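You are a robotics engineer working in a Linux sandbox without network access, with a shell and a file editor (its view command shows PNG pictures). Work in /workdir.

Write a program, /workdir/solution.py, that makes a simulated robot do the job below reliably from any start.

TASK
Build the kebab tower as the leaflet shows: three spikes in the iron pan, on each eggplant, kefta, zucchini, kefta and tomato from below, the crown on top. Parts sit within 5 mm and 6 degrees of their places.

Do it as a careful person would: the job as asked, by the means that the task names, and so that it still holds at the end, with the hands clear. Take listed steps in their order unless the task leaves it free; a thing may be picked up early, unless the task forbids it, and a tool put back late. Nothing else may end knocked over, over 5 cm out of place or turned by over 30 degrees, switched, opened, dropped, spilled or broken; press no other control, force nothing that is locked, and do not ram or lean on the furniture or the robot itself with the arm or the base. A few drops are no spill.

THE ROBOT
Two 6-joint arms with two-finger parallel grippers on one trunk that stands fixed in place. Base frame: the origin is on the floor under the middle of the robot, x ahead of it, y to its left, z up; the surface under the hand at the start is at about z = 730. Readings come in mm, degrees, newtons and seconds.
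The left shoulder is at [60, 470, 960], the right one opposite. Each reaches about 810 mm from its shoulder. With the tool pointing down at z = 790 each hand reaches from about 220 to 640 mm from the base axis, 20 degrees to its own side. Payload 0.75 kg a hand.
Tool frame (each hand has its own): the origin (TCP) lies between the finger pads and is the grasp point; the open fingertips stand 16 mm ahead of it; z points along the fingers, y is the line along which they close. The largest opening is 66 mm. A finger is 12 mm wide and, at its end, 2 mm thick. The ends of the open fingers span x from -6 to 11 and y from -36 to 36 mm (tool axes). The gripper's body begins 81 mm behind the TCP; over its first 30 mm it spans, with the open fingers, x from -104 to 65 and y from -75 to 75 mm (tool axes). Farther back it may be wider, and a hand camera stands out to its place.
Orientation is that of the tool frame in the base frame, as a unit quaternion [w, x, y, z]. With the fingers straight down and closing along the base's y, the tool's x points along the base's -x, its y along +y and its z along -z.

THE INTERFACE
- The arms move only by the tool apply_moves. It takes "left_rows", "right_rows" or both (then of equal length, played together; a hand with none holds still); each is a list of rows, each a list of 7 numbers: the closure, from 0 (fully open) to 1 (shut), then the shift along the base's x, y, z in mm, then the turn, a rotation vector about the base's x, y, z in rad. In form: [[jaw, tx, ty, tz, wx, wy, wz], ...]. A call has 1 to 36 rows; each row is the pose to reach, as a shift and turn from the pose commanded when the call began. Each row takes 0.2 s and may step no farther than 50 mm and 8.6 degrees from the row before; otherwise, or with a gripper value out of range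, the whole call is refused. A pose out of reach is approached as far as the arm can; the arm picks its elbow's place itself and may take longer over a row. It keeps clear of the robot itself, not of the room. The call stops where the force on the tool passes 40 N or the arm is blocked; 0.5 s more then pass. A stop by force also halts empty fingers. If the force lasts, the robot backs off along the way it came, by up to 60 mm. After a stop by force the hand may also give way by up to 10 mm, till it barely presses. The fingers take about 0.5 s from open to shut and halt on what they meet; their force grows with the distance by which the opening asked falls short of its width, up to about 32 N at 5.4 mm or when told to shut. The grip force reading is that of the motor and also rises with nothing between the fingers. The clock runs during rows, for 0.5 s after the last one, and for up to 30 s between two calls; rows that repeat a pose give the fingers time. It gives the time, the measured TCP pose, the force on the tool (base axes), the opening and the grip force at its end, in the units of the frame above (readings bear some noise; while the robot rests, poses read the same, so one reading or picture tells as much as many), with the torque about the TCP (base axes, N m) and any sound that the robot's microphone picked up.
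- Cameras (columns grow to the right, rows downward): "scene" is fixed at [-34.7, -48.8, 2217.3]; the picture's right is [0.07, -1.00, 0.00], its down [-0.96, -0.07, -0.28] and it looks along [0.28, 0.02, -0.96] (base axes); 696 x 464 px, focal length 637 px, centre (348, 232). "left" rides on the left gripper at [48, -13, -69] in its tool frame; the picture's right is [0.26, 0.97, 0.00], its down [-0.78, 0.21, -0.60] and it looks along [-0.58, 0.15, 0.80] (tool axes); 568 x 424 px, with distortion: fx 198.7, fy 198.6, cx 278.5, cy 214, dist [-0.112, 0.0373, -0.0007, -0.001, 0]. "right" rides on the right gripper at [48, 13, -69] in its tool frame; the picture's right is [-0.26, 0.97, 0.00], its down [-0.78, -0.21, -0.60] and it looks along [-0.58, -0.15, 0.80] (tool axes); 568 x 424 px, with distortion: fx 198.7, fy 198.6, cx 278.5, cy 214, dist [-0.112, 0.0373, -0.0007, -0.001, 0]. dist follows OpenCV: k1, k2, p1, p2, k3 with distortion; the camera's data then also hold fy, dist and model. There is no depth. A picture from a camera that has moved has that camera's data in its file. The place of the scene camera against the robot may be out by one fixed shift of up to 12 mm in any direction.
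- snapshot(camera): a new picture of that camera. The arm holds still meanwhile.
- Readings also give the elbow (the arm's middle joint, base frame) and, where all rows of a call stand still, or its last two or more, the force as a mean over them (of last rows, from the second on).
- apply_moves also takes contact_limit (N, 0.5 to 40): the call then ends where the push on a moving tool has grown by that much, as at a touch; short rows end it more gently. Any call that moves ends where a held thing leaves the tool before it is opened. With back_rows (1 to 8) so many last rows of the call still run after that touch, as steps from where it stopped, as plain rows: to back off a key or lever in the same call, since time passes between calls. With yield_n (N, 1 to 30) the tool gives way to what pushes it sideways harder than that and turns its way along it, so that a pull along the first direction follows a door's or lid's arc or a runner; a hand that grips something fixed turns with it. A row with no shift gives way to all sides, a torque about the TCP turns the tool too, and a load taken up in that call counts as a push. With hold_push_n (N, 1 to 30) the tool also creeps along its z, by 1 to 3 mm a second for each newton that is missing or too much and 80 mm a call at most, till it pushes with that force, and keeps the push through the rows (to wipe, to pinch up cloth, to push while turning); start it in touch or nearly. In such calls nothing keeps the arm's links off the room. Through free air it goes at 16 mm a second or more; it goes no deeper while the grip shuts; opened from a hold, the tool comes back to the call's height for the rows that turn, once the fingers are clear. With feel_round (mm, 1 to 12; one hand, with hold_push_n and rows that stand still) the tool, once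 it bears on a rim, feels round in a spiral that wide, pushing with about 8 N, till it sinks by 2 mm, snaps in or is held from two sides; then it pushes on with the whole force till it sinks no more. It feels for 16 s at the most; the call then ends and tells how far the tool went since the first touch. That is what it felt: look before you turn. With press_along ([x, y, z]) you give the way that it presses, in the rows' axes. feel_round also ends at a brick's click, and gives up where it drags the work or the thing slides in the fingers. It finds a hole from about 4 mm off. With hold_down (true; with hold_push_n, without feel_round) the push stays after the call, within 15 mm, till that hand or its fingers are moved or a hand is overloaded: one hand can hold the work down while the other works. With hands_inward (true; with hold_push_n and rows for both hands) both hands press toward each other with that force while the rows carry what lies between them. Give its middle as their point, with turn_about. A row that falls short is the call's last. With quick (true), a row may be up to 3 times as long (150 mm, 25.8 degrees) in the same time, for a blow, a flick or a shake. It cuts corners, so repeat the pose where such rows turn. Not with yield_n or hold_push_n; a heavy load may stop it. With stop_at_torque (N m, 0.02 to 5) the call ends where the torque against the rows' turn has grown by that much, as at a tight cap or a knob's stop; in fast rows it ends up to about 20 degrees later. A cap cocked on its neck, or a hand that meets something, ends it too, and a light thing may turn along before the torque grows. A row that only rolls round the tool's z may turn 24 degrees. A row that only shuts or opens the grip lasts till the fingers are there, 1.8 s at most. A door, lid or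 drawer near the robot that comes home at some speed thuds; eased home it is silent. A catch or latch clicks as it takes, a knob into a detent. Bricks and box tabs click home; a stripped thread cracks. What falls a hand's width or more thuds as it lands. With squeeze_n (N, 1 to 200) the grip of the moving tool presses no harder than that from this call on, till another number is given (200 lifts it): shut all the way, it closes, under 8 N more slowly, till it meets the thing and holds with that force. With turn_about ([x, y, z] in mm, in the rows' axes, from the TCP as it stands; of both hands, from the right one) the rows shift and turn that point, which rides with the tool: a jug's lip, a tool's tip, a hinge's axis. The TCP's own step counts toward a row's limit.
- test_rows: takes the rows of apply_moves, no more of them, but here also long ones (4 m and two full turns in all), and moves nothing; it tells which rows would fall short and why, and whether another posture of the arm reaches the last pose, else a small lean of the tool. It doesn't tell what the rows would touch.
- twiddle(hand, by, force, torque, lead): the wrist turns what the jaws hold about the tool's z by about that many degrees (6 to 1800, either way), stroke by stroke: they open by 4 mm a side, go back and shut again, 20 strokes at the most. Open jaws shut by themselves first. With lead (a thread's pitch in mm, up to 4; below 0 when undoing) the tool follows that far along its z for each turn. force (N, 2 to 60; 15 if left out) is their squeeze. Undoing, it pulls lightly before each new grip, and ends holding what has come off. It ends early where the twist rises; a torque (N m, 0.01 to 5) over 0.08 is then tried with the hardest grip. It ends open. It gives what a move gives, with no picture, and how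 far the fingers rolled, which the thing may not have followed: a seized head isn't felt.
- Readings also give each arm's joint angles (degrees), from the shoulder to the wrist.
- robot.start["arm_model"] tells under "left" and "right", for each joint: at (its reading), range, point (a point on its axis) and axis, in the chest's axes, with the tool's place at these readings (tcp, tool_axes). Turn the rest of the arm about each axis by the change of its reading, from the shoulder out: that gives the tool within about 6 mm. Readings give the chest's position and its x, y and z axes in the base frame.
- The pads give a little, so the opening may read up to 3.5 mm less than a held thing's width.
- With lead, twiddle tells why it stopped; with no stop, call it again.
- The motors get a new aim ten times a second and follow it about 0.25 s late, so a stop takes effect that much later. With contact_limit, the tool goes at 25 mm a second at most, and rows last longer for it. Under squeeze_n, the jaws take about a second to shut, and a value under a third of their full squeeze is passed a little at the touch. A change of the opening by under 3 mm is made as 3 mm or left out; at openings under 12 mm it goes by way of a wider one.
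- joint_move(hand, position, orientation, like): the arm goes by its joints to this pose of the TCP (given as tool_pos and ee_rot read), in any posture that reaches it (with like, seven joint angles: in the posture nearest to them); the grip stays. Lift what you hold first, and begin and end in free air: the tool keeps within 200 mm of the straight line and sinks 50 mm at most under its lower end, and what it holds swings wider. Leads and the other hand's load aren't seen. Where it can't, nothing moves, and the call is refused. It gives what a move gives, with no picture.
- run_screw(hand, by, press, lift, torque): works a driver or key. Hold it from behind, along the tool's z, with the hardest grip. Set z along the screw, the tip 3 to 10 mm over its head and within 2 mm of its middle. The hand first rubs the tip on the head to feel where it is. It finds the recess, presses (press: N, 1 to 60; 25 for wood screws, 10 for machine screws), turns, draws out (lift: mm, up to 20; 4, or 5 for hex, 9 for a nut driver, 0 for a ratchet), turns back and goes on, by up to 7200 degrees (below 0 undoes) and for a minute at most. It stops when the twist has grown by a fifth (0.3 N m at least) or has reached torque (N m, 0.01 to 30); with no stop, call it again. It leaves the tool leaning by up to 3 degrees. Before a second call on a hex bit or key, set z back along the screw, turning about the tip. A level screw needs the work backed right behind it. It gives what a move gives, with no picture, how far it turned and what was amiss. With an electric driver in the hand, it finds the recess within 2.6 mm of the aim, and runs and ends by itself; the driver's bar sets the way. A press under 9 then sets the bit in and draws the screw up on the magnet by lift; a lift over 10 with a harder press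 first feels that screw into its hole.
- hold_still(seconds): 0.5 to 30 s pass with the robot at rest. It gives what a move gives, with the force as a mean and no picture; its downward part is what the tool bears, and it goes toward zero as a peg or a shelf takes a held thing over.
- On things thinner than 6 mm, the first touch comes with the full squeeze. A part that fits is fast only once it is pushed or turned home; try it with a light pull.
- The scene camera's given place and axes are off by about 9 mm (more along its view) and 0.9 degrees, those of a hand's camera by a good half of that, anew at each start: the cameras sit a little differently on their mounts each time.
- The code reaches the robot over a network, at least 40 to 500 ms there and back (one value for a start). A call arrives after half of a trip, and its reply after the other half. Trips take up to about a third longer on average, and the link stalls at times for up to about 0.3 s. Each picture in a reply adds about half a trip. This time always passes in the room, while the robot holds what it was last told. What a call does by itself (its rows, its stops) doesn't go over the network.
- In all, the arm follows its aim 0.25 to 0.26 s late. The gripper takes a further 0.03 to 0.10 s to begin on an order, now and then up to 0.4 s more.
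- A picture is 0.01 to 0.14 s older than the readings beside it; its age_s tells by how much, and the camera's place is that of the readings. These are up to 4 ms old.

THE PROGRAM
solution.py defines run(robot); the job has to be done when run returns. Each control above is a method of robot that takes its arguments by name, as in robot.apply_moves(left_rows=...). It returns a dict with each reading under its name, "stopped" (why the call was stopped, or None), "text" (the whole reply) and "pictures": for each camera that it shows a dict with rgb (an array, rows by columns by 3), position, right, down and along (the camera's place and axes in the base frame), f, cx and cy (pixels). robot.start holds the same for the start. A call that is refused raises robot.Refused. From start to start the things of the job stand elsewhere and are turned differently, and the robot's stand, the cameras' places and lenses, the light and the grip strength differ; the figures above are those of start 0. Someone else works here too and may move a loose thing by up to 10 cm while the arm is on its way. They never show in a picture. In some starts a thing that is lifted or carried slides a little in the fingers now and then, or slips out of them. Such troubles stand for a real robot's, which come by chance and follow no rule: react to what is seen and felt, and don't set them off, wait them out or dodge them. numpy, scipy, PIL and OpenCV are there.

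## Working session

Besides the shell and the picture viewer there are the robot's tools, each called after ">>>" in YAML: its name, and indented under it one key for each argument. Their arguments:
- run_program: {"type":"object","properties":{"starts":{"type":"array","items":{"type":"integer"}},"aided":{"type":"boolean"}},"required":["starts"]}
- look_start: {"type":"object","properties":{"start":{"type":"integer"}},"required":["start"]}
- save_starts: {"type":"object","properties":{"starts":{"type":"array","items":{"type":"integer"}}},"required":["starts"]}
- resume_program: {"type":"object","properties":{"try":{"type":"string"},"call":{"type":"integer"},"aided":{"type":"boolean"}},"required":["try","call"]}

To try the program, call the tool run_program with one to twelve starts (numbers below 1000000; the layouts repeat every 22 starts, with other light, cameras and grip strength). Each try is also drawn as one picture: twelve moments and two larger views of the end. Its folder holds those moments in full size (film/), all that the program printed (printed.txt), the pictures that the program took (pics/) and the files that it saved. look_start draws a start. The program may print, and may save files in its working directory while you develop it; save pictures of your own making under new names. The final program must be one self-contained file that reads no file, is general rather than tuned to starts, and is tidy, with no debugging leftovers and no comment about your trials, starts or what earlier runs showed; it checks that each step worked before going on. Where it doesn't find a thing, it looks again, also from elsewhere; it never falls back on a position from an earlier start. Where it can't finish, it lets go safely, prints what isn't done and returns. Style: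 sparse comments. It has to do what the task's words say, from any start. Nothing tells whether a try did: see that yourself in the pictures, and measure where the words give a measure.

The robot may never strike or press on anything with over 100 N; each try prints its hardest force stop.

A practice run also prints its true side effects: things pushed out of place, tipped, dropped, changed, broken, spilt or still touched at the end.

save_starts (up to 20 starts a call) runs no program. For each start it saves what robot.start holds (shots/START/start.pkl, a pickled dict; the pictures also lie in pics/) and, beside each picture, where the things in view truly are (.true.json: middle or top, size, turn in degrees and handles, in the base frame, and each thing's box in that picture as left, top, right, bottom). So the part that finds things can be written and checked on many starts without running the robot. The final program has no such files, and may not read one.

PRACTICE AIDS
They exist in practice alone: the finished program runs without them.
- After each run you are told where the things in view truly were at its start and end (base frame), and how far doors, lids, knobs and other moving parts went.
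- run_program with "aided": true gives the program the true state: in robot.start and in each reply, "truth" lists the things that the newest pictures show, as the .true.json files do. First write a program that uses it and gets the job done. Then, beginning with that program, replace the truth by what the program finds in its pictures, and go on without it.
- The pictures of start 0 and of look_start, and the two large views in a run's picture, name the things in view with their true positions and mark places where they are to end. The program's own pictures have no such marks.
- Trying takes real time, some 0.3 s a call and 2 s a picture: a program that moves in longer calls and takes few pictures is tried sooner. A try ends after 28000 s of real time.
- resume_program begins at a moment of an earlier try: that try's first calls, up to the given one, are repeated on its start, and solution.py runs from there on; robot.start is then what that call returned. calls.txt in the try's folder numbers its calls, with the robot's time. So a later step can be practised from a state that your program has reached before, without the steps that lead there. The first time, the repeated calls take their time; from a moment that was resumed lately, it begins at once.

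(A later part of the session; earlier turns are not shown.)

```bash
cd /workdir && cat src/a_head.py src/b_shapes.py src/e_arm.py
```

```text
"""Builds the kebab tower with two tilted hands: one works while the other watches from the side."""
from contextlib import suppress
from copy import copy

import cv2
import numpy as np
from scipy import ndimage
from scipy.optimize import least_squares, linear_sum_assignment
from scipy.spatial import ConvexHull
from scipy.spatial.transform import Rotation

TABLE, BOARD = 730.0, 8.0
UP = np.array([0.0, 0.0, 1.0])
norm, inv = np.linalg.norm, np.linalg.inv
from dev.hooks import note, trace, finish, count, show  # dev


def rot(vector):
    return Rotation.from_rotvec(vector).as_matrix()


def turn_of(matrix):
    return Rotation.from_matrix(matrix).as_rotvec()


def spin(degrees):
    return rot(UP * np.radians(degrees))


def pose(p, R=np.eye(3)):
    T = np.zeros(np.broadcast_shapes(np.shape(p)[:-1], R.shape[:-2]) + (4, 4))
    T[..., :3, :3], T[..., :3, 3], T[..., 3, 3] = R, p, 1
    return T


def unit(v):
    return v / np.maximum(norm(v, axis=-1, keepdims=True), 1e-9)


def leaning(axis):
    """The smallest turn that takes the upright to this axis."""
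    return rot(unit(np.cross(UP, axis)) * np.arccos(np.clip(axis[2], -1, 1)))


def bearing(v):
    return np.degrees(np.arctan2(v[1], v[0]))


def wrap(angle, period=360):
    return (angle + period / 2) % period - period / 2


def gap(a, b):
    return norm(a[:2] - b[:2])


def grid(*axes):
    return np.stack(np.meshgrid(*axes, indexing="ij"), -1).reshape(-1, len(axes)).astype(float)


def span(half, step):
    return np.arange(-int(half / step), int(half / step) + 1) * step
# ---------------------------------------------------------------- shapes

class Solid:
    """A convex piece. A flat one (facing given) shows from that side only and hides nothing."""

    def __init__(self, points, facing=None, hides=True, weight=1.0):
        self.points, self.facing, self.weight = np.asarray(points, float), facing, weight
        self.middle, self.planes = self.points.mean(0), None
        self.reach = norm(self.points - self.middle, axis=1).max()
        if hides and facing is None:
            self.planes = np.unique(ConvexHull(self.points).equations.round(4), axis=0)


def turned(profile, at=(0, 0), **options):
    sides = 6 * int(2 + np.sqrt(max(r for r, _ in profile)))
    a = np.linspace(0, 2 * np.pi, sides, endpoint=False)
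    rings = [np.c_[at[0] + r * np.cos(a), at[1] + r * np.sin(a), np.full(sides, z)] for r, z in profile]
    return Solid(np.vstack(rings), **options)


def disc(r, z, at=(0, 0), side=1, weight=1.0):
    return turned([(r, z)], at, facing=UP * side, weight=weight)


def rounded(radius, half, across, down):
    a = np.radians(np.linspace(0, 90, 6))
    upper = list(zip(radius - across + across * np.cos(a), half - down + down * np.sin(a)))
    return upper + [(r, -z) for r, z in upper]


def food_shape(profile, cut=0.0, dimple=0.0):
    half = max(z for _, z in profile)
    holes = [disc(4.05, side * (half - dimple), side=side, weight=2) for side in (1, -1)]
    return [turned(profile), *holes, *(disc(cut, side * half, side=side) for side in (1, -1) if cut)]


def crown_shape():
    solids = [turned([(12, 16), (13.7, 32), (11.5, 37)])]
    for corner in CORNERS:
        along = unit(corner)
        solids += [turned([(10.3, 0), (10.3, CUP)], corner, weight=0.3), disc(10.3, CUP, corner)]
        solids += [Solid(np.outer([16, 42], along) + side * np.cross(UP, along) + CUP * UP, hides=False, weight=0.5) for side in (8.4, -8.4)]
        solids.append(Solid(grid([10, 47], [-8.4, 8.4], [CUP - 4, CUP + 1]) @ spin(bearing(corner)).T, weight=0))
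    return solids


FOOD = {"eggplant": (23, 11), "zucchini": (19.7, 10), "kefta": (21.8, 12), "tomato": (18.7, 15)}
LAYERS = ["eggplant", "kefta", "zucchini", "kefta", "tomato"]
NEEDED = {"spike": 3, "crown": 1, **{kind: 3 * LAYERS.count(kind) for kind in FOOD}}
GRIP_WIDTH = {"spike": 5.3, "crown": 27.0, **{kind: 2 * radius for kind, (radius, _) in FOOD.items()}}
SOCKET, SOCKET_FLOOR, SPIKE, STUB, COLLAR, CUP, KNOB = 30.0, 10.0, 172.0, 22.0, 29.5, 15.0, 32.0
CORNERS = np.array([spin(a) @ [50, 0, 0] for a in (0, 120, 240)])

SHAPES = {
    "eggplant": food_shape([(22.5, -11), (22.5, 11)], cut=22.4),
    "zucchini": food_shape([(19.45, -9.9), (19.45, 9.9)], cut=19.3),
    "kefta": food_shape(rounded(21.7, 12, 7.9, 7.1), dimple=0.7),
    "tomato": food_shape(rounded(18.5, 15, 11.8, 9.4), dimple=1.3),
    "spike": [turned([(2.65, COLLAR), (2.65, 158), (1.1, SPIKE)]), turned([(11, STUB), (11, COLLAR)], weight=0.3),
              disc(11, COLLAR), turned([(2.65, 0), (2.65, STUB)])],
    "pan": [turned([(88.6, 0), (95.4, 21.3)], hides=False), disc(91.5, 21.3, weight=0.5), *(disc(11.6, SOCKET, c) for c in CORNERS),
            *(disc(3.05, SOCKET - 1.3, c, weight=3) for c in CORNERS)],
    "crown": crown_shape(),
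}
# Outer radius, bottom, top and bore of the cylinders that a hand has to keep clear of.
BULK = {kind: [(radius, -half, half, 0)] for kind, (radius, half) in FOOD.items()}
BULK.update(spike=[(3, 0, SPIKE, 0), (11, STUB, COLLAR, 0)], pan=[(96, 0, 22, 86)], socket=[(12, 0, SOCKET, 0)],
            crown=[(61, 0, CUP, 0), (14, 0, 37, 0)], skewer=[(23, 0, 130, 0), (3, 0, SOCKET_FLOOR + SPIKE, 0)],
            rack=[(32, 0, 26, 0)], column=[(100, -400, 40, 0)])


def mirrored(opening, *pieces, **options):
    return [Solid((np.array(piece, float) + [0, opening / 2, 0]) * [1, side, 1], **options) for piece in pieces for side in (1, -1)]


def finger_edges(opening):
    heel, toe, notch = (10, -0.3, 16), (0.7, -0.4, 16), (3.35, 1.8, -1.05)
    return mirrored(opening, (heel, toe), (heel, toe), (toe, (-16.6, 4.3, -30.3)), ((10, 1.5, 16), (16.85, 17.75, -19.9)),
                    (notch, (-9.55, 5.4, -35.2)), (notch, (9.6, 4.1, -30)), hides=False)


def finger_bulk(opening):
    blade = [(x, y, z) for z, xs, ys in ((16, (0.7, 10), (-0.3, 1.5)), (-40, (-20.5, 20.5), (5.5, 27))) for x in xs for y in ys]
    return mirrored(opening, blade, grid([-26, 24], [6, 27], [-40, -56]), grid([-21, 20], [7, 27], [-56, -78]), weight=0)


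class Body:
    def __init__(self, kind, p, R=None, solids=None, margin=0.0):
        self.kind, self.margin, self.shunned = kind, margin, []
        self.p, self.R = np.array(p, float), np.eye(3) if R is None else R
        self.solids = SHAPES.get(kind, []) if solids is None else solids

    def copy(self, move=np.eye(4)):
        return Body(self.kind, move[:3] @ [*self.p, 1], move[:3, :3] @ self.R, self.solids, self.margin)

    def at(self, local):
        return np.asarray(local, float) @ self.R.T + self.p

    def nudge(self, step):
        self.p, self.R = self.p + step[:3], rot(step[3:]) @ self.R

    @property
    def pose(self):
        return pose(self.p, self.R)

    @pose.setter
    def pose(self, T):
        self.p, self.R = T[:3, 3].copy(), T[:3, :3].copy()

    @property
    def axis(self):
        return self.R[:, 2]

    @property
    def lean(self):
        return np.degrees(np.arccos(min(1.0, abs(self.R[2, 2]))))

    def distance(self, X):
        Y = (X - self.p) @ self.R
        r, least = np.hypot(Y[..., 0], Y[..., 1]), np.inf
        for radius, bottom, top, bore in BULK[self.kind]:
            out, over = np.maximum(r - radius, bore - r if bore else -radius), np.maximum(bottom - Y[..., 2], Y[..., 2] - top)
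            least = np.minimum(least, np.where((out > 0) & (over > 0), np.hypot(out, over), np.maximum(out, over)))
        return least

    def hides(self, eye, points, margin):
        start, rays = (eye - self.p) @ self.R, (points - eye) @ self.R
        hidden = np.zeros(len(points), bool)
        for solid in self.solids:
            if solid.planes is not None:
                near = norm(np.cross(unit(rays), solid.middle - start), axis=1) < solid.reach + margin
                slope = rays[near] @ solid.planes[:, :3].T
                room = margin - solid.planes[:, 3] - solid.planes[:, :3] @ start
                t = room / np.where(np.abs(slope) < 1e-9, 1e-9, slope)
                enter = np.where(slope < 0, t, 0).max(1)
                hidden[near] |= (enter < np.where(slope >= 0, t, 1).min(1)) & (enter < 1)
        return hidden
# ---------------------------------------------------------------- arms

SHOULDERS = {"left": np.array([60.0, 470, 960]), "right": np.array([60.0, -470, 960])}
UPPER_ARM, FOREARM, HAND = np.array([59.55, 0, 300]), 300.0, 199.7
LOWEST, HIGHEST = np.radians([[-120, -70, 22, -160, 10, -168], [120, 67.5, 163, 160, 115, 168]])
WIDEST = 66.0


class Trouble(Exception):
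    pass


def about(axis, angle):
    i, j = (axis + 1) % 3, (axis + 2) % 3
    R = np.zeros(np.shape(angle) + (3, 3))
    R[..., axis, axis] = 1
    R[..., i, i] = R[..., j, j] = np.cos(angle)
    R[..., j, i], R[..., i, j] = np.sin(angle), -np.sin(angle)
    return R


def facing(azimuth, tilt):
    """Tool axes for fingers that lean from straight down toward the azimuth, with the camera below them."""
    return about(2, np.radians(azimuth)) @ about(1, np.radians(180 - np.asarray(tilt)))


def links(side, q):
    upper = about(2, q[..., 0]) @ about(1, q[..., 1])
    lower = upper @ about(1, q[..., 2])
    R = lower @ about(2, q[..., 3]) @ about(1, q[..., 4]) @ about(2, q[..., 5])
    elbow = SHOULDERS[side] + upper @ UPPER_ARM
    wrist = elbow + FOREARM * lower[..., 2]
    return pose(wrist + HAND * R[..., 2], R), wrist, elbow


def joints(side, T):
    d = T[..., :3, 3] - HAND * T[..., :3, 2] - SHOULDERS[side]
    upper, kink = norm(UPPER_ARM), np.arctan2(UPPER_ARM[0], UPPER_ARM[2])
    bend = np.arccos(np.clip(((d * d).sum(-1) - upper ** 2 - FOREARM ** 2) / (2 * upper * FOREARM), -1, 1))
    q1, q3 = np.arctan2(d[..., 1], d[..., 0]), bend + kink
    q2 = np.arctan2(norm(d[..., :2], axis=-1), d[..., 2]) - np.arctan2(FOREARM * np.sin(bend), upper + FOREARM * np.cos(bend)) - kink
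    W = about(1, -q2 - q3) @ about(2, -q1) @ T[..., :3, :3]
    q4, q6 = np.arctan2(W[..., 1, 2], W[..., 0, 2]), np.arctan2(W[..., 2, 1], -W[..., 2, 0])
    return np.stack([q1, q2, q3, q4, np.arccos(np.clip(W[..., 2, 2], -1, 1)), q6], -1)


def eased(steps):
    return (1 - np.cos(np.linspace(0, np.pi, steps + 1)[1:])) / 2


class Arm:
    """Poses here are true ones: readings corrected by the errors that the cameras reveal."""

    def __init__(self, robot, side):
        self.robot, self.side = robot, side
        self.offsets, self.tool = np.zeros(6), np.eye(4)
        self.closure, self.load, self.hold, self.origin = 0.0, None, None, None
        self.read(robot.start)
        self.mount = inv(self.pose) @ View(robot.start["pictures"][side]).pose
        self.command, self.synced = self.q - self.give(self.q)[0], False

    def read(self, reply):
        w, x, y, z = reply[self.side + "_ee_rot"]
        self.q = joints(self.side, pose(reply[self.side + "_tool_pos"], Rotation.from_quat([x, y, z, w]).as_matrix()))
        self.width, self.angles = reply[self.side + "_grip_width"], reply[self.side + "_joint angles"]
        self.reply = reply  # dev
        if self.load:
            self.load.pose = self.pose @ self.hold

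    @property
    def pose(self):
        return self.place(self.q)

    def place(self, q):
        return links(self.side, q + self.offsets)[0] @ self.tool

    def solve(self, T):
        return joints(self.side, T @ inv(self.tool)) - self.offsets

    def look(self):
        view = View(self.robot.snapshot(camera=self.side)["pictures"][self.side])
        view.arm, view.q, view.width = self, self.q, self.width
        view.number = count()  # dev
        return self.set_up(view)

    def set_up(self, view):
        T = self.place(view.q)
        view.pose, view.screens = T @ self.mount, [Body("hand", T[:3, 3], T[:3, :3], finger_bulk(view.width), 1.5)]
        return view

    def give(self, q):
        """How far the soft joints sag under the arm's weight, and how far friction makes them trail."""
        T, wrist, elbow = links(self.side, q)
        outward, forearm = about(2, q[..., 0])[..., 0], unit(wrist - elbow)
        a, b, c = (((far - near) * outward).sum(-1) / 300 for near, far in ((SHOULDERS[self.side], elbow), (elbow, wrist), (wrist, T[..., :3, 3])))
        weight, none = np.cross(T[..., :3, 2], -UP), 0 * a
        sag = np.stack([none, 0.15 + 0.99 * a + 0.42 * b + 0.09 * c, 0.51 * b + 0.33 * c - 0.06, 0.38 * (weight * forearm).sum(-1),
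                        0.23 * (weight * unit(np.cross(forearm, T[..., :3, 2]))).sum(-1), none], -1)
        return np.radians(sag), np.radians([0.11, 0.16, 0.32, 0.12, 0.18, 0.15] + np.abs(sag) * [0, 0.57, 0.14, 0, 0, 0])

    def sync(self):
        """Gives the arm an absolute aim, since rows count from an aim that no reading tells."""
        self.command = self.q - self.give(self.q)[0]
        T = links(self.side, self.command)[0]
        x, y, z, w = Rotation.from_matrix(T[:3, :3]).as_quat()
        with suppress(self.robot.Refused):
            self.read(self.robot.joint_move(hand=self.side, position=T[:3, 3].tolist(), orientation=[w, x, y, z], like=list(self.angles)))
            self.synced = True

    def play(self, path):
        """Runs through joint positions, leading each joint by its sag and friction."""
        for part in np.array_split(path, -(-len(path) // 35)):
            ways, (sag, friction) = np.diff([self.q, *part], axis=0), self.give(part)
            commands = part - sag + friction * np.sign(ways) * (np.abs(ways) > 2e-5)
            T, origin = links(self.side, np.vstack([commands, commands[-1]]))[0], links(self.side, self.command)[0]
            rows = np.c_[np.full(len(T), self.closure), T[:, :3, 3] - origin[:3, 3], turn_of(T[:, :3, :3] @ origin[:3, :3].T)]
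            reply = self.robot.apply_moves(**{self.side + "_rows": rows.tolist()})
            self.read(reply)
            trace("play", side=self.side, q=self.q, goal=part[-1], command=commands[-1], way=ways[-3:].sum(0), total=ways.sum(0), text=reply["text"], load=self.load and self.load.kind)  # dev
            self.command = commands[-1]
            off = norm(self.pose[:3, 3] - self.place(part[-1])[:3, 3])
            if reply["stopped"] or off > 25 or "out of reach" in reply["text"]:
                note("STOPPED", self.side, reply["stopped"], off, [l for l in reply["text"].splitlines() if not l.startswith(("time", "left_", "right_", "chest"))])  # dev
                self.command, self.synced = self.q - self.give(self.q)[0], False
            if reply["stopped"] or off > 25:
                raise Trouble(f"the {self.side} arm stopped short ({reply['stopped']})")

    def sweep(self, start, goal):
        """Joint positions for a smooth move that is straight in the joints."""
        T = self.place(np.linspace(start, goal, 12))
        length = norm(np.diff(T[:, :3, 3], axis=0), axis=1).max() * 11
        turn = norm(turn_of(T[1:, :3, :3] @ T[:-1, :3, :3].transpose(0, 2, 1)), axis=1).max() * 11
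        steps = int(max(length / 25, np.degrees(turn) / 4.5, np.degrees(np.abs(goal - start).max()) / 6)) + 2
        return start + np.outer(eased(steps), goal - start)

    def line(self, start, goal, pace):
        """Joint positions for a smooth move that is straight in space."""
        shift, turn = goal[:3, 3] - start[:3, 3], turn_of(goal[:3, :3] @ start[:3, :3].T)
        share = eased(int(max(norm(shift) / pace, np.degrees(norm(turn)) / 2.5)) + 2)[:, None]
        return self.solve(pose(start[:3, 3] + share * shift, rot(share * turn) @ start[:3, :3]))

    def glide(self, *goals, pace=12):
        if not self.synced:
            self.sync()
        self.play(np.vstack([self.line(start, goal, pace) for start, goal in zip([self.pose, *goals], goals)]))

    def poise(self, goal, beyond=None):
        """Comes down to a near pose with a run-up that makes the big joints slide, and goes on straight beyond it."""
        if not self.synced:
            self.sync()
        end = self.solve(goal)
        start = end - np.radians([0, 0.8, 0.8, 0, 0, 0])
        onward = [] if beyond is None else [self.line(goal, beyond, 4)]
        self.play(np.vstack([self.sweep(self.q, start), start + np.outer(eased(4), end - start), *onward]))

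    def grips(self, kind):
        return max(2, GRIP_WIDTH[kind] - 5) < self.width < GRIP_WIDTH[kind] + 2

    def set_jaws(self, opening):
        """The jaws go to this opening with the next move."""
        self.closure = float(np.clip(1 - opening / WIDEST, 0, 1))

    def grip(self, opening, squeeze=200):
        self.set_jaws(opening)
        rows = [[self.closure, 0, 0, 0, 0, 0, 0]] * (5 if opening == 0 else 2)
        self.read(self.robot.apply_moves(**{self.side + "_rows": rows}, squeeze_n=squeeze))
```

View /workdir/runs/014_start8/film.png

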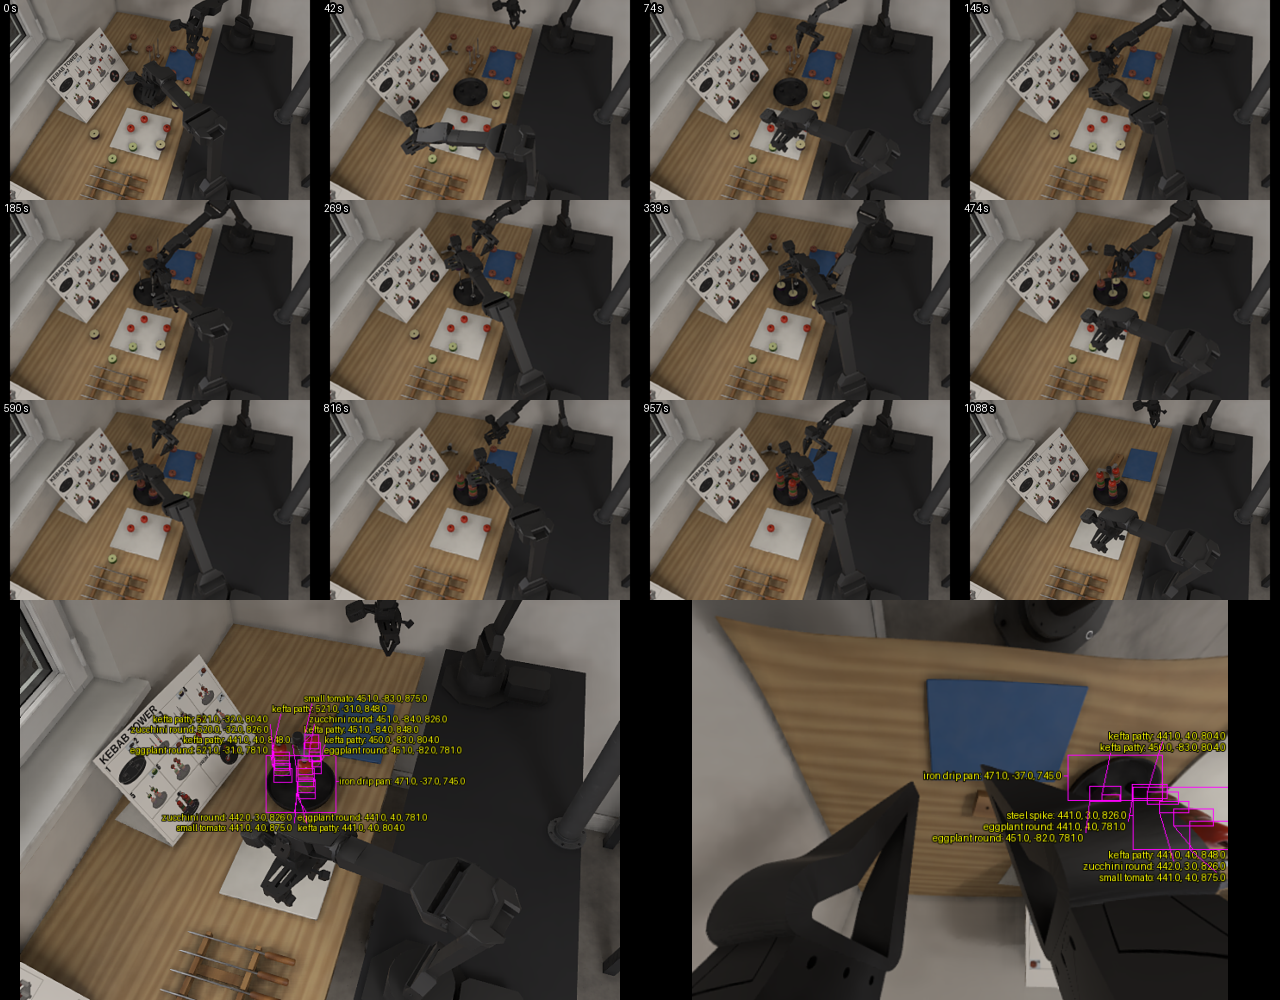

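```bash
cd /workdir && cat src/g_plan.py && ls runs/014_start8 && cat runs/014_start8/printed.txt | tail -20
```

```text
# ---------------------------------------------------------------- planning

FINGER_BALLS = np.array([(2.5, 1, 14.5, 2), (8.5, 1, 14.5, 2), (1, 3.5, 5, 4), (8, 4, 5, 4), (-2, 7, -8, 6), (9, 7, -8, 6),
                         (-6, 11, -22, 8), (10, 11, -22, 8), (-12, 16, -42, 12), (13, 16, -42, 12), (-10, 17, -64, 13), (10, 17, -64, 13)])
PALM_BALLS = np.vstack([grid([-11, 9], span(60, 20), [-87], [17]), grid([-88, -62], [-10, 10], [-112], [22]),
                        [(36, 0, -84, 15), (-35, 0, -122, 30), (0, 0, -130, 42), (0, 0, -170, 40), (0, 0, -200, 42)]])
PAD = np.array([3.0, 0, 8])
AZIMUTHS, TILTS = np.arange(0, 360, 6), np.arange(-10, 56, 5)
TURNS = facing(AZIMUTHS[:, None], TILTS)
GRIP_HEIGHT = {"spike": 115.0, "crown": 28.0}
HOVER = {"spike": 75.0}
STAND = (186.0, 833.0)  # front and top of the space that the robot keeps free round its own stand
NEVER = 1e4


def raised(T, heights):
    return pose(np.multiply.outer(heights, UP)).reshape(np.shape(heights) + (1,) * (T.ndim - 2) + (4, 4)) @ T


def balls(arm, Q, opening, load=None):
    """Centres and radii of balls that cover the hand, its load and the forearm."""
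    fingers = FINGER_BALLS + [0, opening / 2, 0, 0]
    local = np.vstack([fingers, fingers * [1, -1, 1, 1], PALM_BALLS, [*arm.mount[:3, 3] - 6 * arm.mount[:3, 2], 14]])
    if load:
        points = np.vstack([solid.points[::7] for solid in load.solids if solid.facing is None])
        local = np.vstack([local, np.c_[points @ arm.hold[:3, :3].T + arm.hold[:3, 3], np.full(len(points), 3)]])
    T, (_, wrist, elbow) = arm.place(Q), links(arm.side, Q + arm.offsets)
    forearm = wrist[..., None, :] + np.linspace(0.2, 1, 5)[:, None] * (elbow - wrist)[..., None, :]
    X = np.concatenate([local[:, :3] @ np.swapaxes(T[..., :3, :3], -1, -2) + T[..., None, :3, 3], forearm], -2)
    return X, np.r_[local[:, 3], np.full(5, 40)]


def strain(Q):
    room = np.degrees(np.minimum(Q - LOWEST, HIGHEST - Q))
    cost = (np.exp(-np.abs(room) / 8) * [3, 4, 4, 3, 6, 3]).sum(-1) + 1.2 * (Q[..., 3] ** 2 + Q[..., 5] ** 2)
    return np.where(room.min(-1) < 0, NEVER, cost + 40 * np.exp(-np.abs(room[..., 2]) / 9) + 12 * np.exp(-np.abs(room).min(-1) / 2))


def crowding(clearance):
    return np.where(clearance < 2, NEVER, 40 * np.exp(-np.maximum(clearance, 0) / 5))


class Scene:
    """What stands on the table, and where the hands can go."""

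    def __init__(self):
        self.ground, self.wall = np.full(MAP.shape[:2], TABLE), np.full(MAP.shape[:2], 1e3)
        self.loose, self.pan, self.stacks = [], None, [[], [], [], []]
        self.columns, self.rack = [Body("column", shoulder) for shoulder in SHOULDERS.values()], []

    @property
    def tower(self):
        return sum(self.stacks, [])

    @property
    def bodies(self):
        return [*self.loose, *self.tower, *filter(None, [self.pan])]

    @property
    def obstacles(self):
        sockets = [Body("socket", self.pan.at(corner)) for corner in CORNERS] if self.pan else []
        return self.bodies + self.columns + self.rack + sockets

    def clearance(self, arm, Q, opening, skip=(), load=None, beside=None):
        X, r = balls(arm, Q, opening, load)
        room = np.minimum(X[..., 2] - on_map(self.ground, X) + 12 * (r < 7), on_map(self.wall, X))
        room = np.minimum(room, np.maximum(490 - X[..., 1], X[..., 2] - TABLE - np.clip(X[..., 1] - 490, 40, 160)))
        room = np.minimum(room, np.hypot(np.maximum(X[..., 0] - STAND[0], 0), np.maximum(X[..., 2] - STAND[1], 0)))
        for body in self.obstacles:
            if body not in skip and body is not load:
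                near = (np.abs(X[..., 0] - body.p[0]) < 190) & (np.abs(X[..., 1] - body.p[1]) < 190)
                room[near] = np.minimum(room[near], body.distance(X[near]))
        if beside:
            for centre, radius in zip(*beside):
                room = np.minimum(room, np.sqrt(((X - centre) ** 2).sum(-1)) - radius - 8)
        return (room - r).min(-1)

    def rate(self, arm, T, opening, skip=(), beside=None, margin=0):
        """The cost of each pose of the hand."""
        Q = arm.solve(T)
        cost = strain(Q)
        able = cost < NEVER
        cost[able] += crowding(self.clearance(arm, Q[able], opening, skip, beside=beside) - margin)
        return cost

    def grasps(self, body, turns=TURNS, grounded=True):
        """Poses of the hand on a body, and how far each lies above the best grip so as to clear the ground."""
        R = body.R @ turns
        p = body.at(UP * GRIP_HEIGHT.get(body.kind, 0)) - R @ PAD
        reach = GRIP_WIDTH[body.kind] / 2
        tips = p[..., None, :] + grid([-1, 11], [-reach - 9, -reach, reach, reach + 9], [16]) @ np.swapaxes(R, -1, -2)
        rise = np.maximum(on_map(self.ground, tips) + 2.5 - tips[..., 2], 0).max(-1) * grounded
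        return pose(p + rise[..., None] * UP, R), rise

    def rate_pick(self, arm, body, skip=()):
        T, rise = self.grasps(body)
        cost = self.rate(arm, raised(T, HOVER.get(body.kind, 50) * np.array([0, 0.5, 1])), GRIP_WIDTH[body.kind] + 14, [body, *skip])
        tried = sum(30 * np.exp(-((TURNS - turn) ** 2).sum((-1, -2)) / 0.3) for turn in body.shunned)
        return cost.max(0) + np.where(rise > 12, NEVER, 0.08 * rise ** 2) + tried

    def rate_fit(self, arm, T, seat):
        """The cost of lowering a part to its seat with these poses of the hand, and the height at which to let go."""
        heights = np.linspace(seat.above, min(seat.slack, 5), 2 + int(seat.above / 13))
        cost = self.rate(arm, raised(T, heights), GRIP_WIDTH[seat.kind] + 10)
        cost = np.maximum.accumulate(cost) + np.where(heights <= seat.slack, 0.15 * heights, NEVER).reshape((-1,) + (1,) * (T.ndim - 2))
        return cost.min(0), heights[cost.argmin(0)]

    def rate_jobs(self, arms, bodies, seats):
        """The cost of taking each body to each seat, by arm, body, seat and the hand's turn on the body."""
        def rate_seat(arm, seat):
            copies = symmetry(seat.kind)
            cost = self.rate_fit(arm, self.grasps(seat, grounded=seat.ground)[0], seat)[0]
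            return np.tile(cost.reshape(copies, -1, len(TILTS)).min(0), (copies, 1))

        picks = np.array([[self.rate_pick(arm, body) for body in bodies] for arm in arms])
        fits = np.array([[rate_seat(arm, seat) for seat in seats] for arm in arms])
        return picks[:, :, None] + fits[:, None] + 0.012 * (TILTS - 35) ** 2

    def spots(self, kind, centre, count):
        """Free and level places to lay a part on, within reach of both arms where possible."""
        radius, bottom = BULK[kind][0][:2]
        X = grid(np.arange(280, 660, 20), np.arange(-500, 421, 20), [TABLE + 15])
        levels = on_map(self.ground, X[:, None] + grid(*[span(radius + 8, radius + 8)] * 2, [0]))
        room = np.min([body.distance(X) for body in self.obstacles] + [on_map(self.wall, X), norm(X - self.pan.p, axis=1) - 96], 0) - radius
        merit = np.where((np.ptp(levels, axis=1) == 0) & (room > 14), np.minimum(room, 45) - norm((X - centre)[:, :2], axis=1) / 8, -NEVER)
        found = []
        while len(found) < count and merit.max() > -NEVER:
            best = merit.argmax()
            found.append(Seat(kind, [*X[best, :2], levels[best, 0] - bottom], np.eye(3), 40, ground=True))
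            merit[norm(X - X[best], axis=1) < 50] = -NEVER
        return found

    def route(self, arm, goal, beside):
        """Joint positions to pass on the way to a pose."""
        def leg(a, b):
            if (a.tobytes(), b.tobytes()) not in known:
                length = norm(arm.place(a)[:3, 3] - arm.place(b)[:3, 3]) + 60 * norm(a - b)
                room = self.clearance(arm, np.linspace(a, b, 2 + int(length / 12)), arm.width, load=arm.load, beside=beside)
                known[a.tobytes(), b.tobytes()] = length / 10 + (8 * np.exp(-np.maximum(room, 0) / 7) + NEVER * (room < least)).sum()
            return known[a.tobytes(), b.tobytes()]

        def around(q, shifts):
            return [q] + [near for near in arm.solve(pose(shifts) @ arm.place(q)) if strain(near) < NEVER and leg(q, near) < NEVER]

        end, known = arm.solve(goal), {}
        least = min(7, self.clearance(arm, np.array([arm.q, end]), arm.width, load=arm.load, beside=beside).min() - 2)
        upward, aside = grid([0], [0], [35, 80, 130, 190, 250]), grid([-90, -40, 0], [-80, 0, 80], [15, 70, 150])
        for shifts, middle in ((upward, []), (aside, []), (aside, [arm.solve(raised(rest_pose(arm), 60))])):
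            routes = [[arm.q, a, *middle, b, end] for a in around(arm.q, shifts) for b in around(end, shifts)]
            costs = [sum(map(leg, route, route[1:])) for route in routes]
            if min(costs) < NEVER:
                return routes[np.argmin(costs)]

    def lookout(self, arm, point, worker, path, skip):
        """A pose from which the arm's camera sees a point from the side of the working hand."""
        beside = [np.concatenate(part) for part in zip(*(balls(worker, q, WIDEST) for q in path))]
        R, distance = TURNS[:, ::2, None], np.array([180, 220, 270, 340])
        ray = R @ (arm.mount[:3, :3] @ unit(np.array([0, -0.18, 1])))
        eye = point - distance[:, None] * ray
        T = pose(eye - R @ arm.mount[:3, 3], R)
        cost = self.rate(arm, T, WIDEST, beside=beside, margin=12) + 0.04 * distance
        own = point - (worker.place(path[0]) @ worker.mount)[:3, 3]
        cost = cost + 30 * (unit(ray[..., :2]) @ unit(own[:2])) ** 2 + 25 * (ray[..., 2] + 0.5) ** 2
        sight = point - np.arange(30, 170, 10)[:, None] * ray[..., None, :]
        for body in self.bodies:
            if body not in skip and body is not worker.load:
                cost = cost + 6 * np.exp(-np.maximum(body.distance(sight).min(-1), 0) / 12)
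        if cost.min() >= NEVER:
            raise Trouble("the other hand has no place to watch from")
        return T[np.unravel_index(cost.argmin(), cost.shape)]


class Seat(Body):
    """Where a part is to end: it is lined up so far above, and may be let go at most slack above."""

    def __init__(self, kind, p, R, above, slack=0.0, ground=False):
        super().__init__(kind, p, R)
        self.above, self.slack, self.ground = above, slack, ground


def symmetry(kind):
    return 3 if kind == "crown" else len(AZIMUTHS)


def outlook(arm, x, y, z, turn, tilt):
    side = np.sign(SHOULDERS[arm.side][1])
    p = np.array([x, side * y, z], float)
    return pose(p, facing(bearing(p - SHOULDERS[arm.side]) + side * turn, tilt))


def rest_pose(arm):
    return outlook(arm, 330, 380, 980, 0, 0)
calls.txt
film
film.png
log.pkl
notes.txt
pics
printed.txt
solution.py
Trying again: there is no room for this grip on the kefta.
Trying again: the crown is not where it was.
```

```bash
cd /workdir && grep -v "^found" runs/014_start13/notes.txt | cut -c1-260 | head -50; python3 dev/see.py 014_start13 "in hand" 0 8 2>&1 | tail -3; cat dev/see.py
```

```text
[c34 p14 11s] calibration 62 sightings 61 used 15 marks 0.26
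[c34 p14 16s] calibration 72 sightings 72 used 16 marks 0.18
[c34 p14 16s] errors [[-1.31  0.08  0.32  3.8   0.62 -1.04 -1.24 -1.12 -0.5   0.04 -0.17 -0.01]
 [ 0.38  0.32  0.06 -1.4   1.75 -2.14 -1.36  0.18 -2.01 -0.03 -0.13 -0.02]]
[c34 p14 17s] found pan [514.5    6.02 728.63] -0.24
[c34 p14 24s] found kefta [ 345.65 -405.48  742.59] lean 1.71 score 1.0
[c34 p14 24s] found eggplant [269.33 110.96 741.69] lean 1.93 score 1.0
[c34 p14 24s] found kefta [266.74 -94.59 742.75] lean 2.27 score 1.0
[c34 p14 24s] found kefta [ 410.29 -273.33  750.79] lean 0.07 score 1.0
[c34 p14 24s] found tomato [317.88 439.16 743.69] lean 5.65 score 1.0
[c34 p14 24s] found tomato [284.34  43.04 745.67] lean 4.51 score 1.0
[c34 p14 24s] found zucchini [559.86 348.44 741.94] lean 24.19 score 0.99
[c34 p14 24s] found kefta [ 441.49 -427.42  740.92] lean 0.62 score 1.0
[c34 p14 24s] found zucchini [454.84 243.15 746.3 ] lean 0.97 score 0.99
[c34 p14 24s] found eggplant [473.56 428.59 739.76] lean 0.61 score 0.98
[c34 p14 24s] found kefta [ 309.06 -208.31  747.59] lean 16.12 score 0.98
[c34 p14 24s] found eggplant [377.09 204.66 748.35] lean 0.59 score 0.99
[c34 p14 24s] found tomato [583.48 195.11 742.14] lean 5.31 score 1.0
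[c34 p14 24s] found zucchini [545.03 261.83 744.78] lean 0.69 score 1.0
[c34 p14 24s] found kefta [ 676.13 -280.72  740.91] lean 4.74 score 0.9
[c34 p14 24s] found spike [ 536.85 -262.14  733.82] lean 0.32 score 0.93
[c34 p14 24s] found spike [ 536.35 -205.88  734.06] lean 0.51 score 0.91
[c34 p14 24s] found spike [ 537.04 -150.42  734.06] lean 0.52 score 0.89
[c34 p14 24s] found crown [ 655.64 -429.04  727.7 ] lean 0.31 score 0.86
[c34 p14 24s] FETCH spike 0 [ 537.04 -150.42  734.06] costs [7.01 7.35 6.65 4.82 5.6  5.21 2.36 4.26 3.94]
[c34 p14 24s]   pick right heading -5.41 tilt 40.0 rise 0.0
[c36 p15 25s]   confirm spike [-2.86  1.19  0.02] lean 0.39 score 0.94
[c36 p15 25s]   confirm spike [-1.54  1.03  0.22] lean 0.52 score 0.81
[c38 p16 25s]   confirm spike [ 1.17 -1.08  0.18] lean 0.04 score 0.89
[c40 p16 25s]   gripped 4.5 of 5.3 miss [-0.3   0.15  0.89] 28.9
[c42 p17 25s]   in hand 3 [77.1  -0.19 95.3 ] [0. 0. 0.] lean 0.18 score 0.66 width 5.0
[c42 p17 25s]   approach cost 2.41 height 0.0 heading 42.07 [43.22 52.55 52.8  -0.39 32.74  4.96]
[c46 p19 25s]   in hand 3 [78.64 -1.91 89.51] [ 1.54 -1.72 -5.79] lean 8.29 score 0.37 width 5.0
[c48 p19 26s] TROUBLE the spike is not to be made out in the hand
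[c66 p26 27s] found pan [513.87   6.39 729.98] 0.08
[c66 p26 33s] found eggplant [268.77 111.31 742.2 ] lean 3.31 score 1.0
[c66 p26 33s] found tomato [318.64 438.7  744.06] lean 3.93 score 1.0
[c66 p26 33s] found zucchini [560.01 348.4  742.16] lean 24.46 score 0.99
[c66 p26 33s] found zucchini [455.18 242.66 746.47] lean 0.86 score 1.0
[c66 p26 33s] found tomato [283.91  42.82 742.84] lean 5.83 score 1.0
[c66 p26 33s] found eggplant [376.54 205.07 748.74] lean 1.63 score 0.99
[c66 p26 33s] found eggplant [474.4  428.22 739.13] lean 0.77 score 0.98
[c66 p26 33s] found tomato [582.97 194.83 741.92] lean 1.21 score 1.0
[c66 p26 33s] found zucchini [545.11 261.3  744.76] lean 1.34 score 1.0
[c66 p26 33s] found kefta [ 308.19 -210.28  745.14] lean 20.32 score 1.0
[c66 p26 33s] found kefta [ 672.87 -274.93  743.27] lean 1.32 score 0.85
[c66 p26 33s] found kefta [ 412.49 -282.95  744.06] lean 3.1 score 0.92
[c66 p26 33s] found kefta [ 344.24 -404.31  743.35] lean 15.46 score 0.86
[c66 p26 33s] found kefta [ 439.59 -429.05  742.49] lean 14.0 score 0.83
[c66 p26 33s] found spike [ 535.44 -200.73  733.95] lean 0.22 score 0.67
# usage: see.py RUN name[,name] first count [half] [scale] [cols] ; or RUN p12,p13 (picture numbers)
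from util import *
from PIL import Image
S=load()
def pics(run):
    d=glob.glob(f'/workdir/runs/{run}*')[0]
    return sorted([f for f in glob.glob(d+'/pics/*.png') if not f.split('/')[-1].startswith('000')],key=lambda f:int(f.split('/')[-1].split('_')[0]))
def picture(f):
    j=json.load(open(f[:-4]+'.json')); j=j.get('camera',j) if isinstance(j.get('camera',None),dict) else j
    j['rgb']=np.array(Image.open(f).convert('RGB')); return j
def view_of(P,rec):
    n,side,T,q,w,H=rec; v=S.View(picture(P[n-1])); v.pose=T; v.screens=[S.Body('hand',H[:3,3],H[:3,:3],S.finger_bulk(w),1.5)]; v.number=n; v.hand=H; v.side=side; v.q=q; v.width=w; return v
def bodies_of(x): return [S.Body(k,T[:3,3],T[:3,:3]) for k,T in x['bodies']]
if __name__=='__main__':
    run,names=sys.argv[1],sys.argv[2].split(','); P=pics(run); L=[x for t,x in log(run) if t=='show']
    if names[0][0]=='p' and names[0][1:].isdigit():
        want=[int(n[1:]) for n in names]; L=[x for x in L if any(r[0] in want for r in x['views'])]; a=sys.argv[3:]
    else: want=None; L=[x for x in L if x['name'] in names][int(sys.argv[3]):][:int(sys.argv[4])]; a=sys.argv[5:]
    half=int(a[0]) if a else 0; sc=float(a[1]) if len(a)>1 else 1; ims=[]; seen={}
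    for x in L:
        B=bodies_of(x)
        for r in x['views']:
            if want and r[0] not in want: continue
            v=view_of(P,r); c=B[0].p+(0 if B[0].kind!='spike' else B[0].axis*20)
            seen[r[0]]=draw(S,v,B,sc,.6,crop=(c,half) if half else None,text=f"p{r[0]} {r[1]} {x['name']}")
    for n in want or []:
        if n not in seen: seen[n]=draw(S,S.View(picture(P[n-1])),[],sc,.6,text=f'p{n}')
    sheet([seen[k] for k in sorted(seen)],'a',int(a[2]) if len(a)>2 else 3)
```

```bash
cd /workdir && python3 dev/see.py 014_start13 p17,p18,p19,p20 0 1.2 2; sed -n 38,50p runs/014_start13/calls.txt | cut -c1-200
```

```text
38 95.8 s snapshot
39 97.9 s apply_moves
40 99.9 s apply_moves
41 102.1 s apply_moves
42 102.2 s snapshot
43 106.2 s apply_moves
44 110.2 s apply_moves
45 110.3 s snapshot
46 110.5 s snapshot
47 112.2 s apply_moves
48 114.0 s apply_moves
49 115.6 s apply_moves
50 119.4 s apply_moves
```

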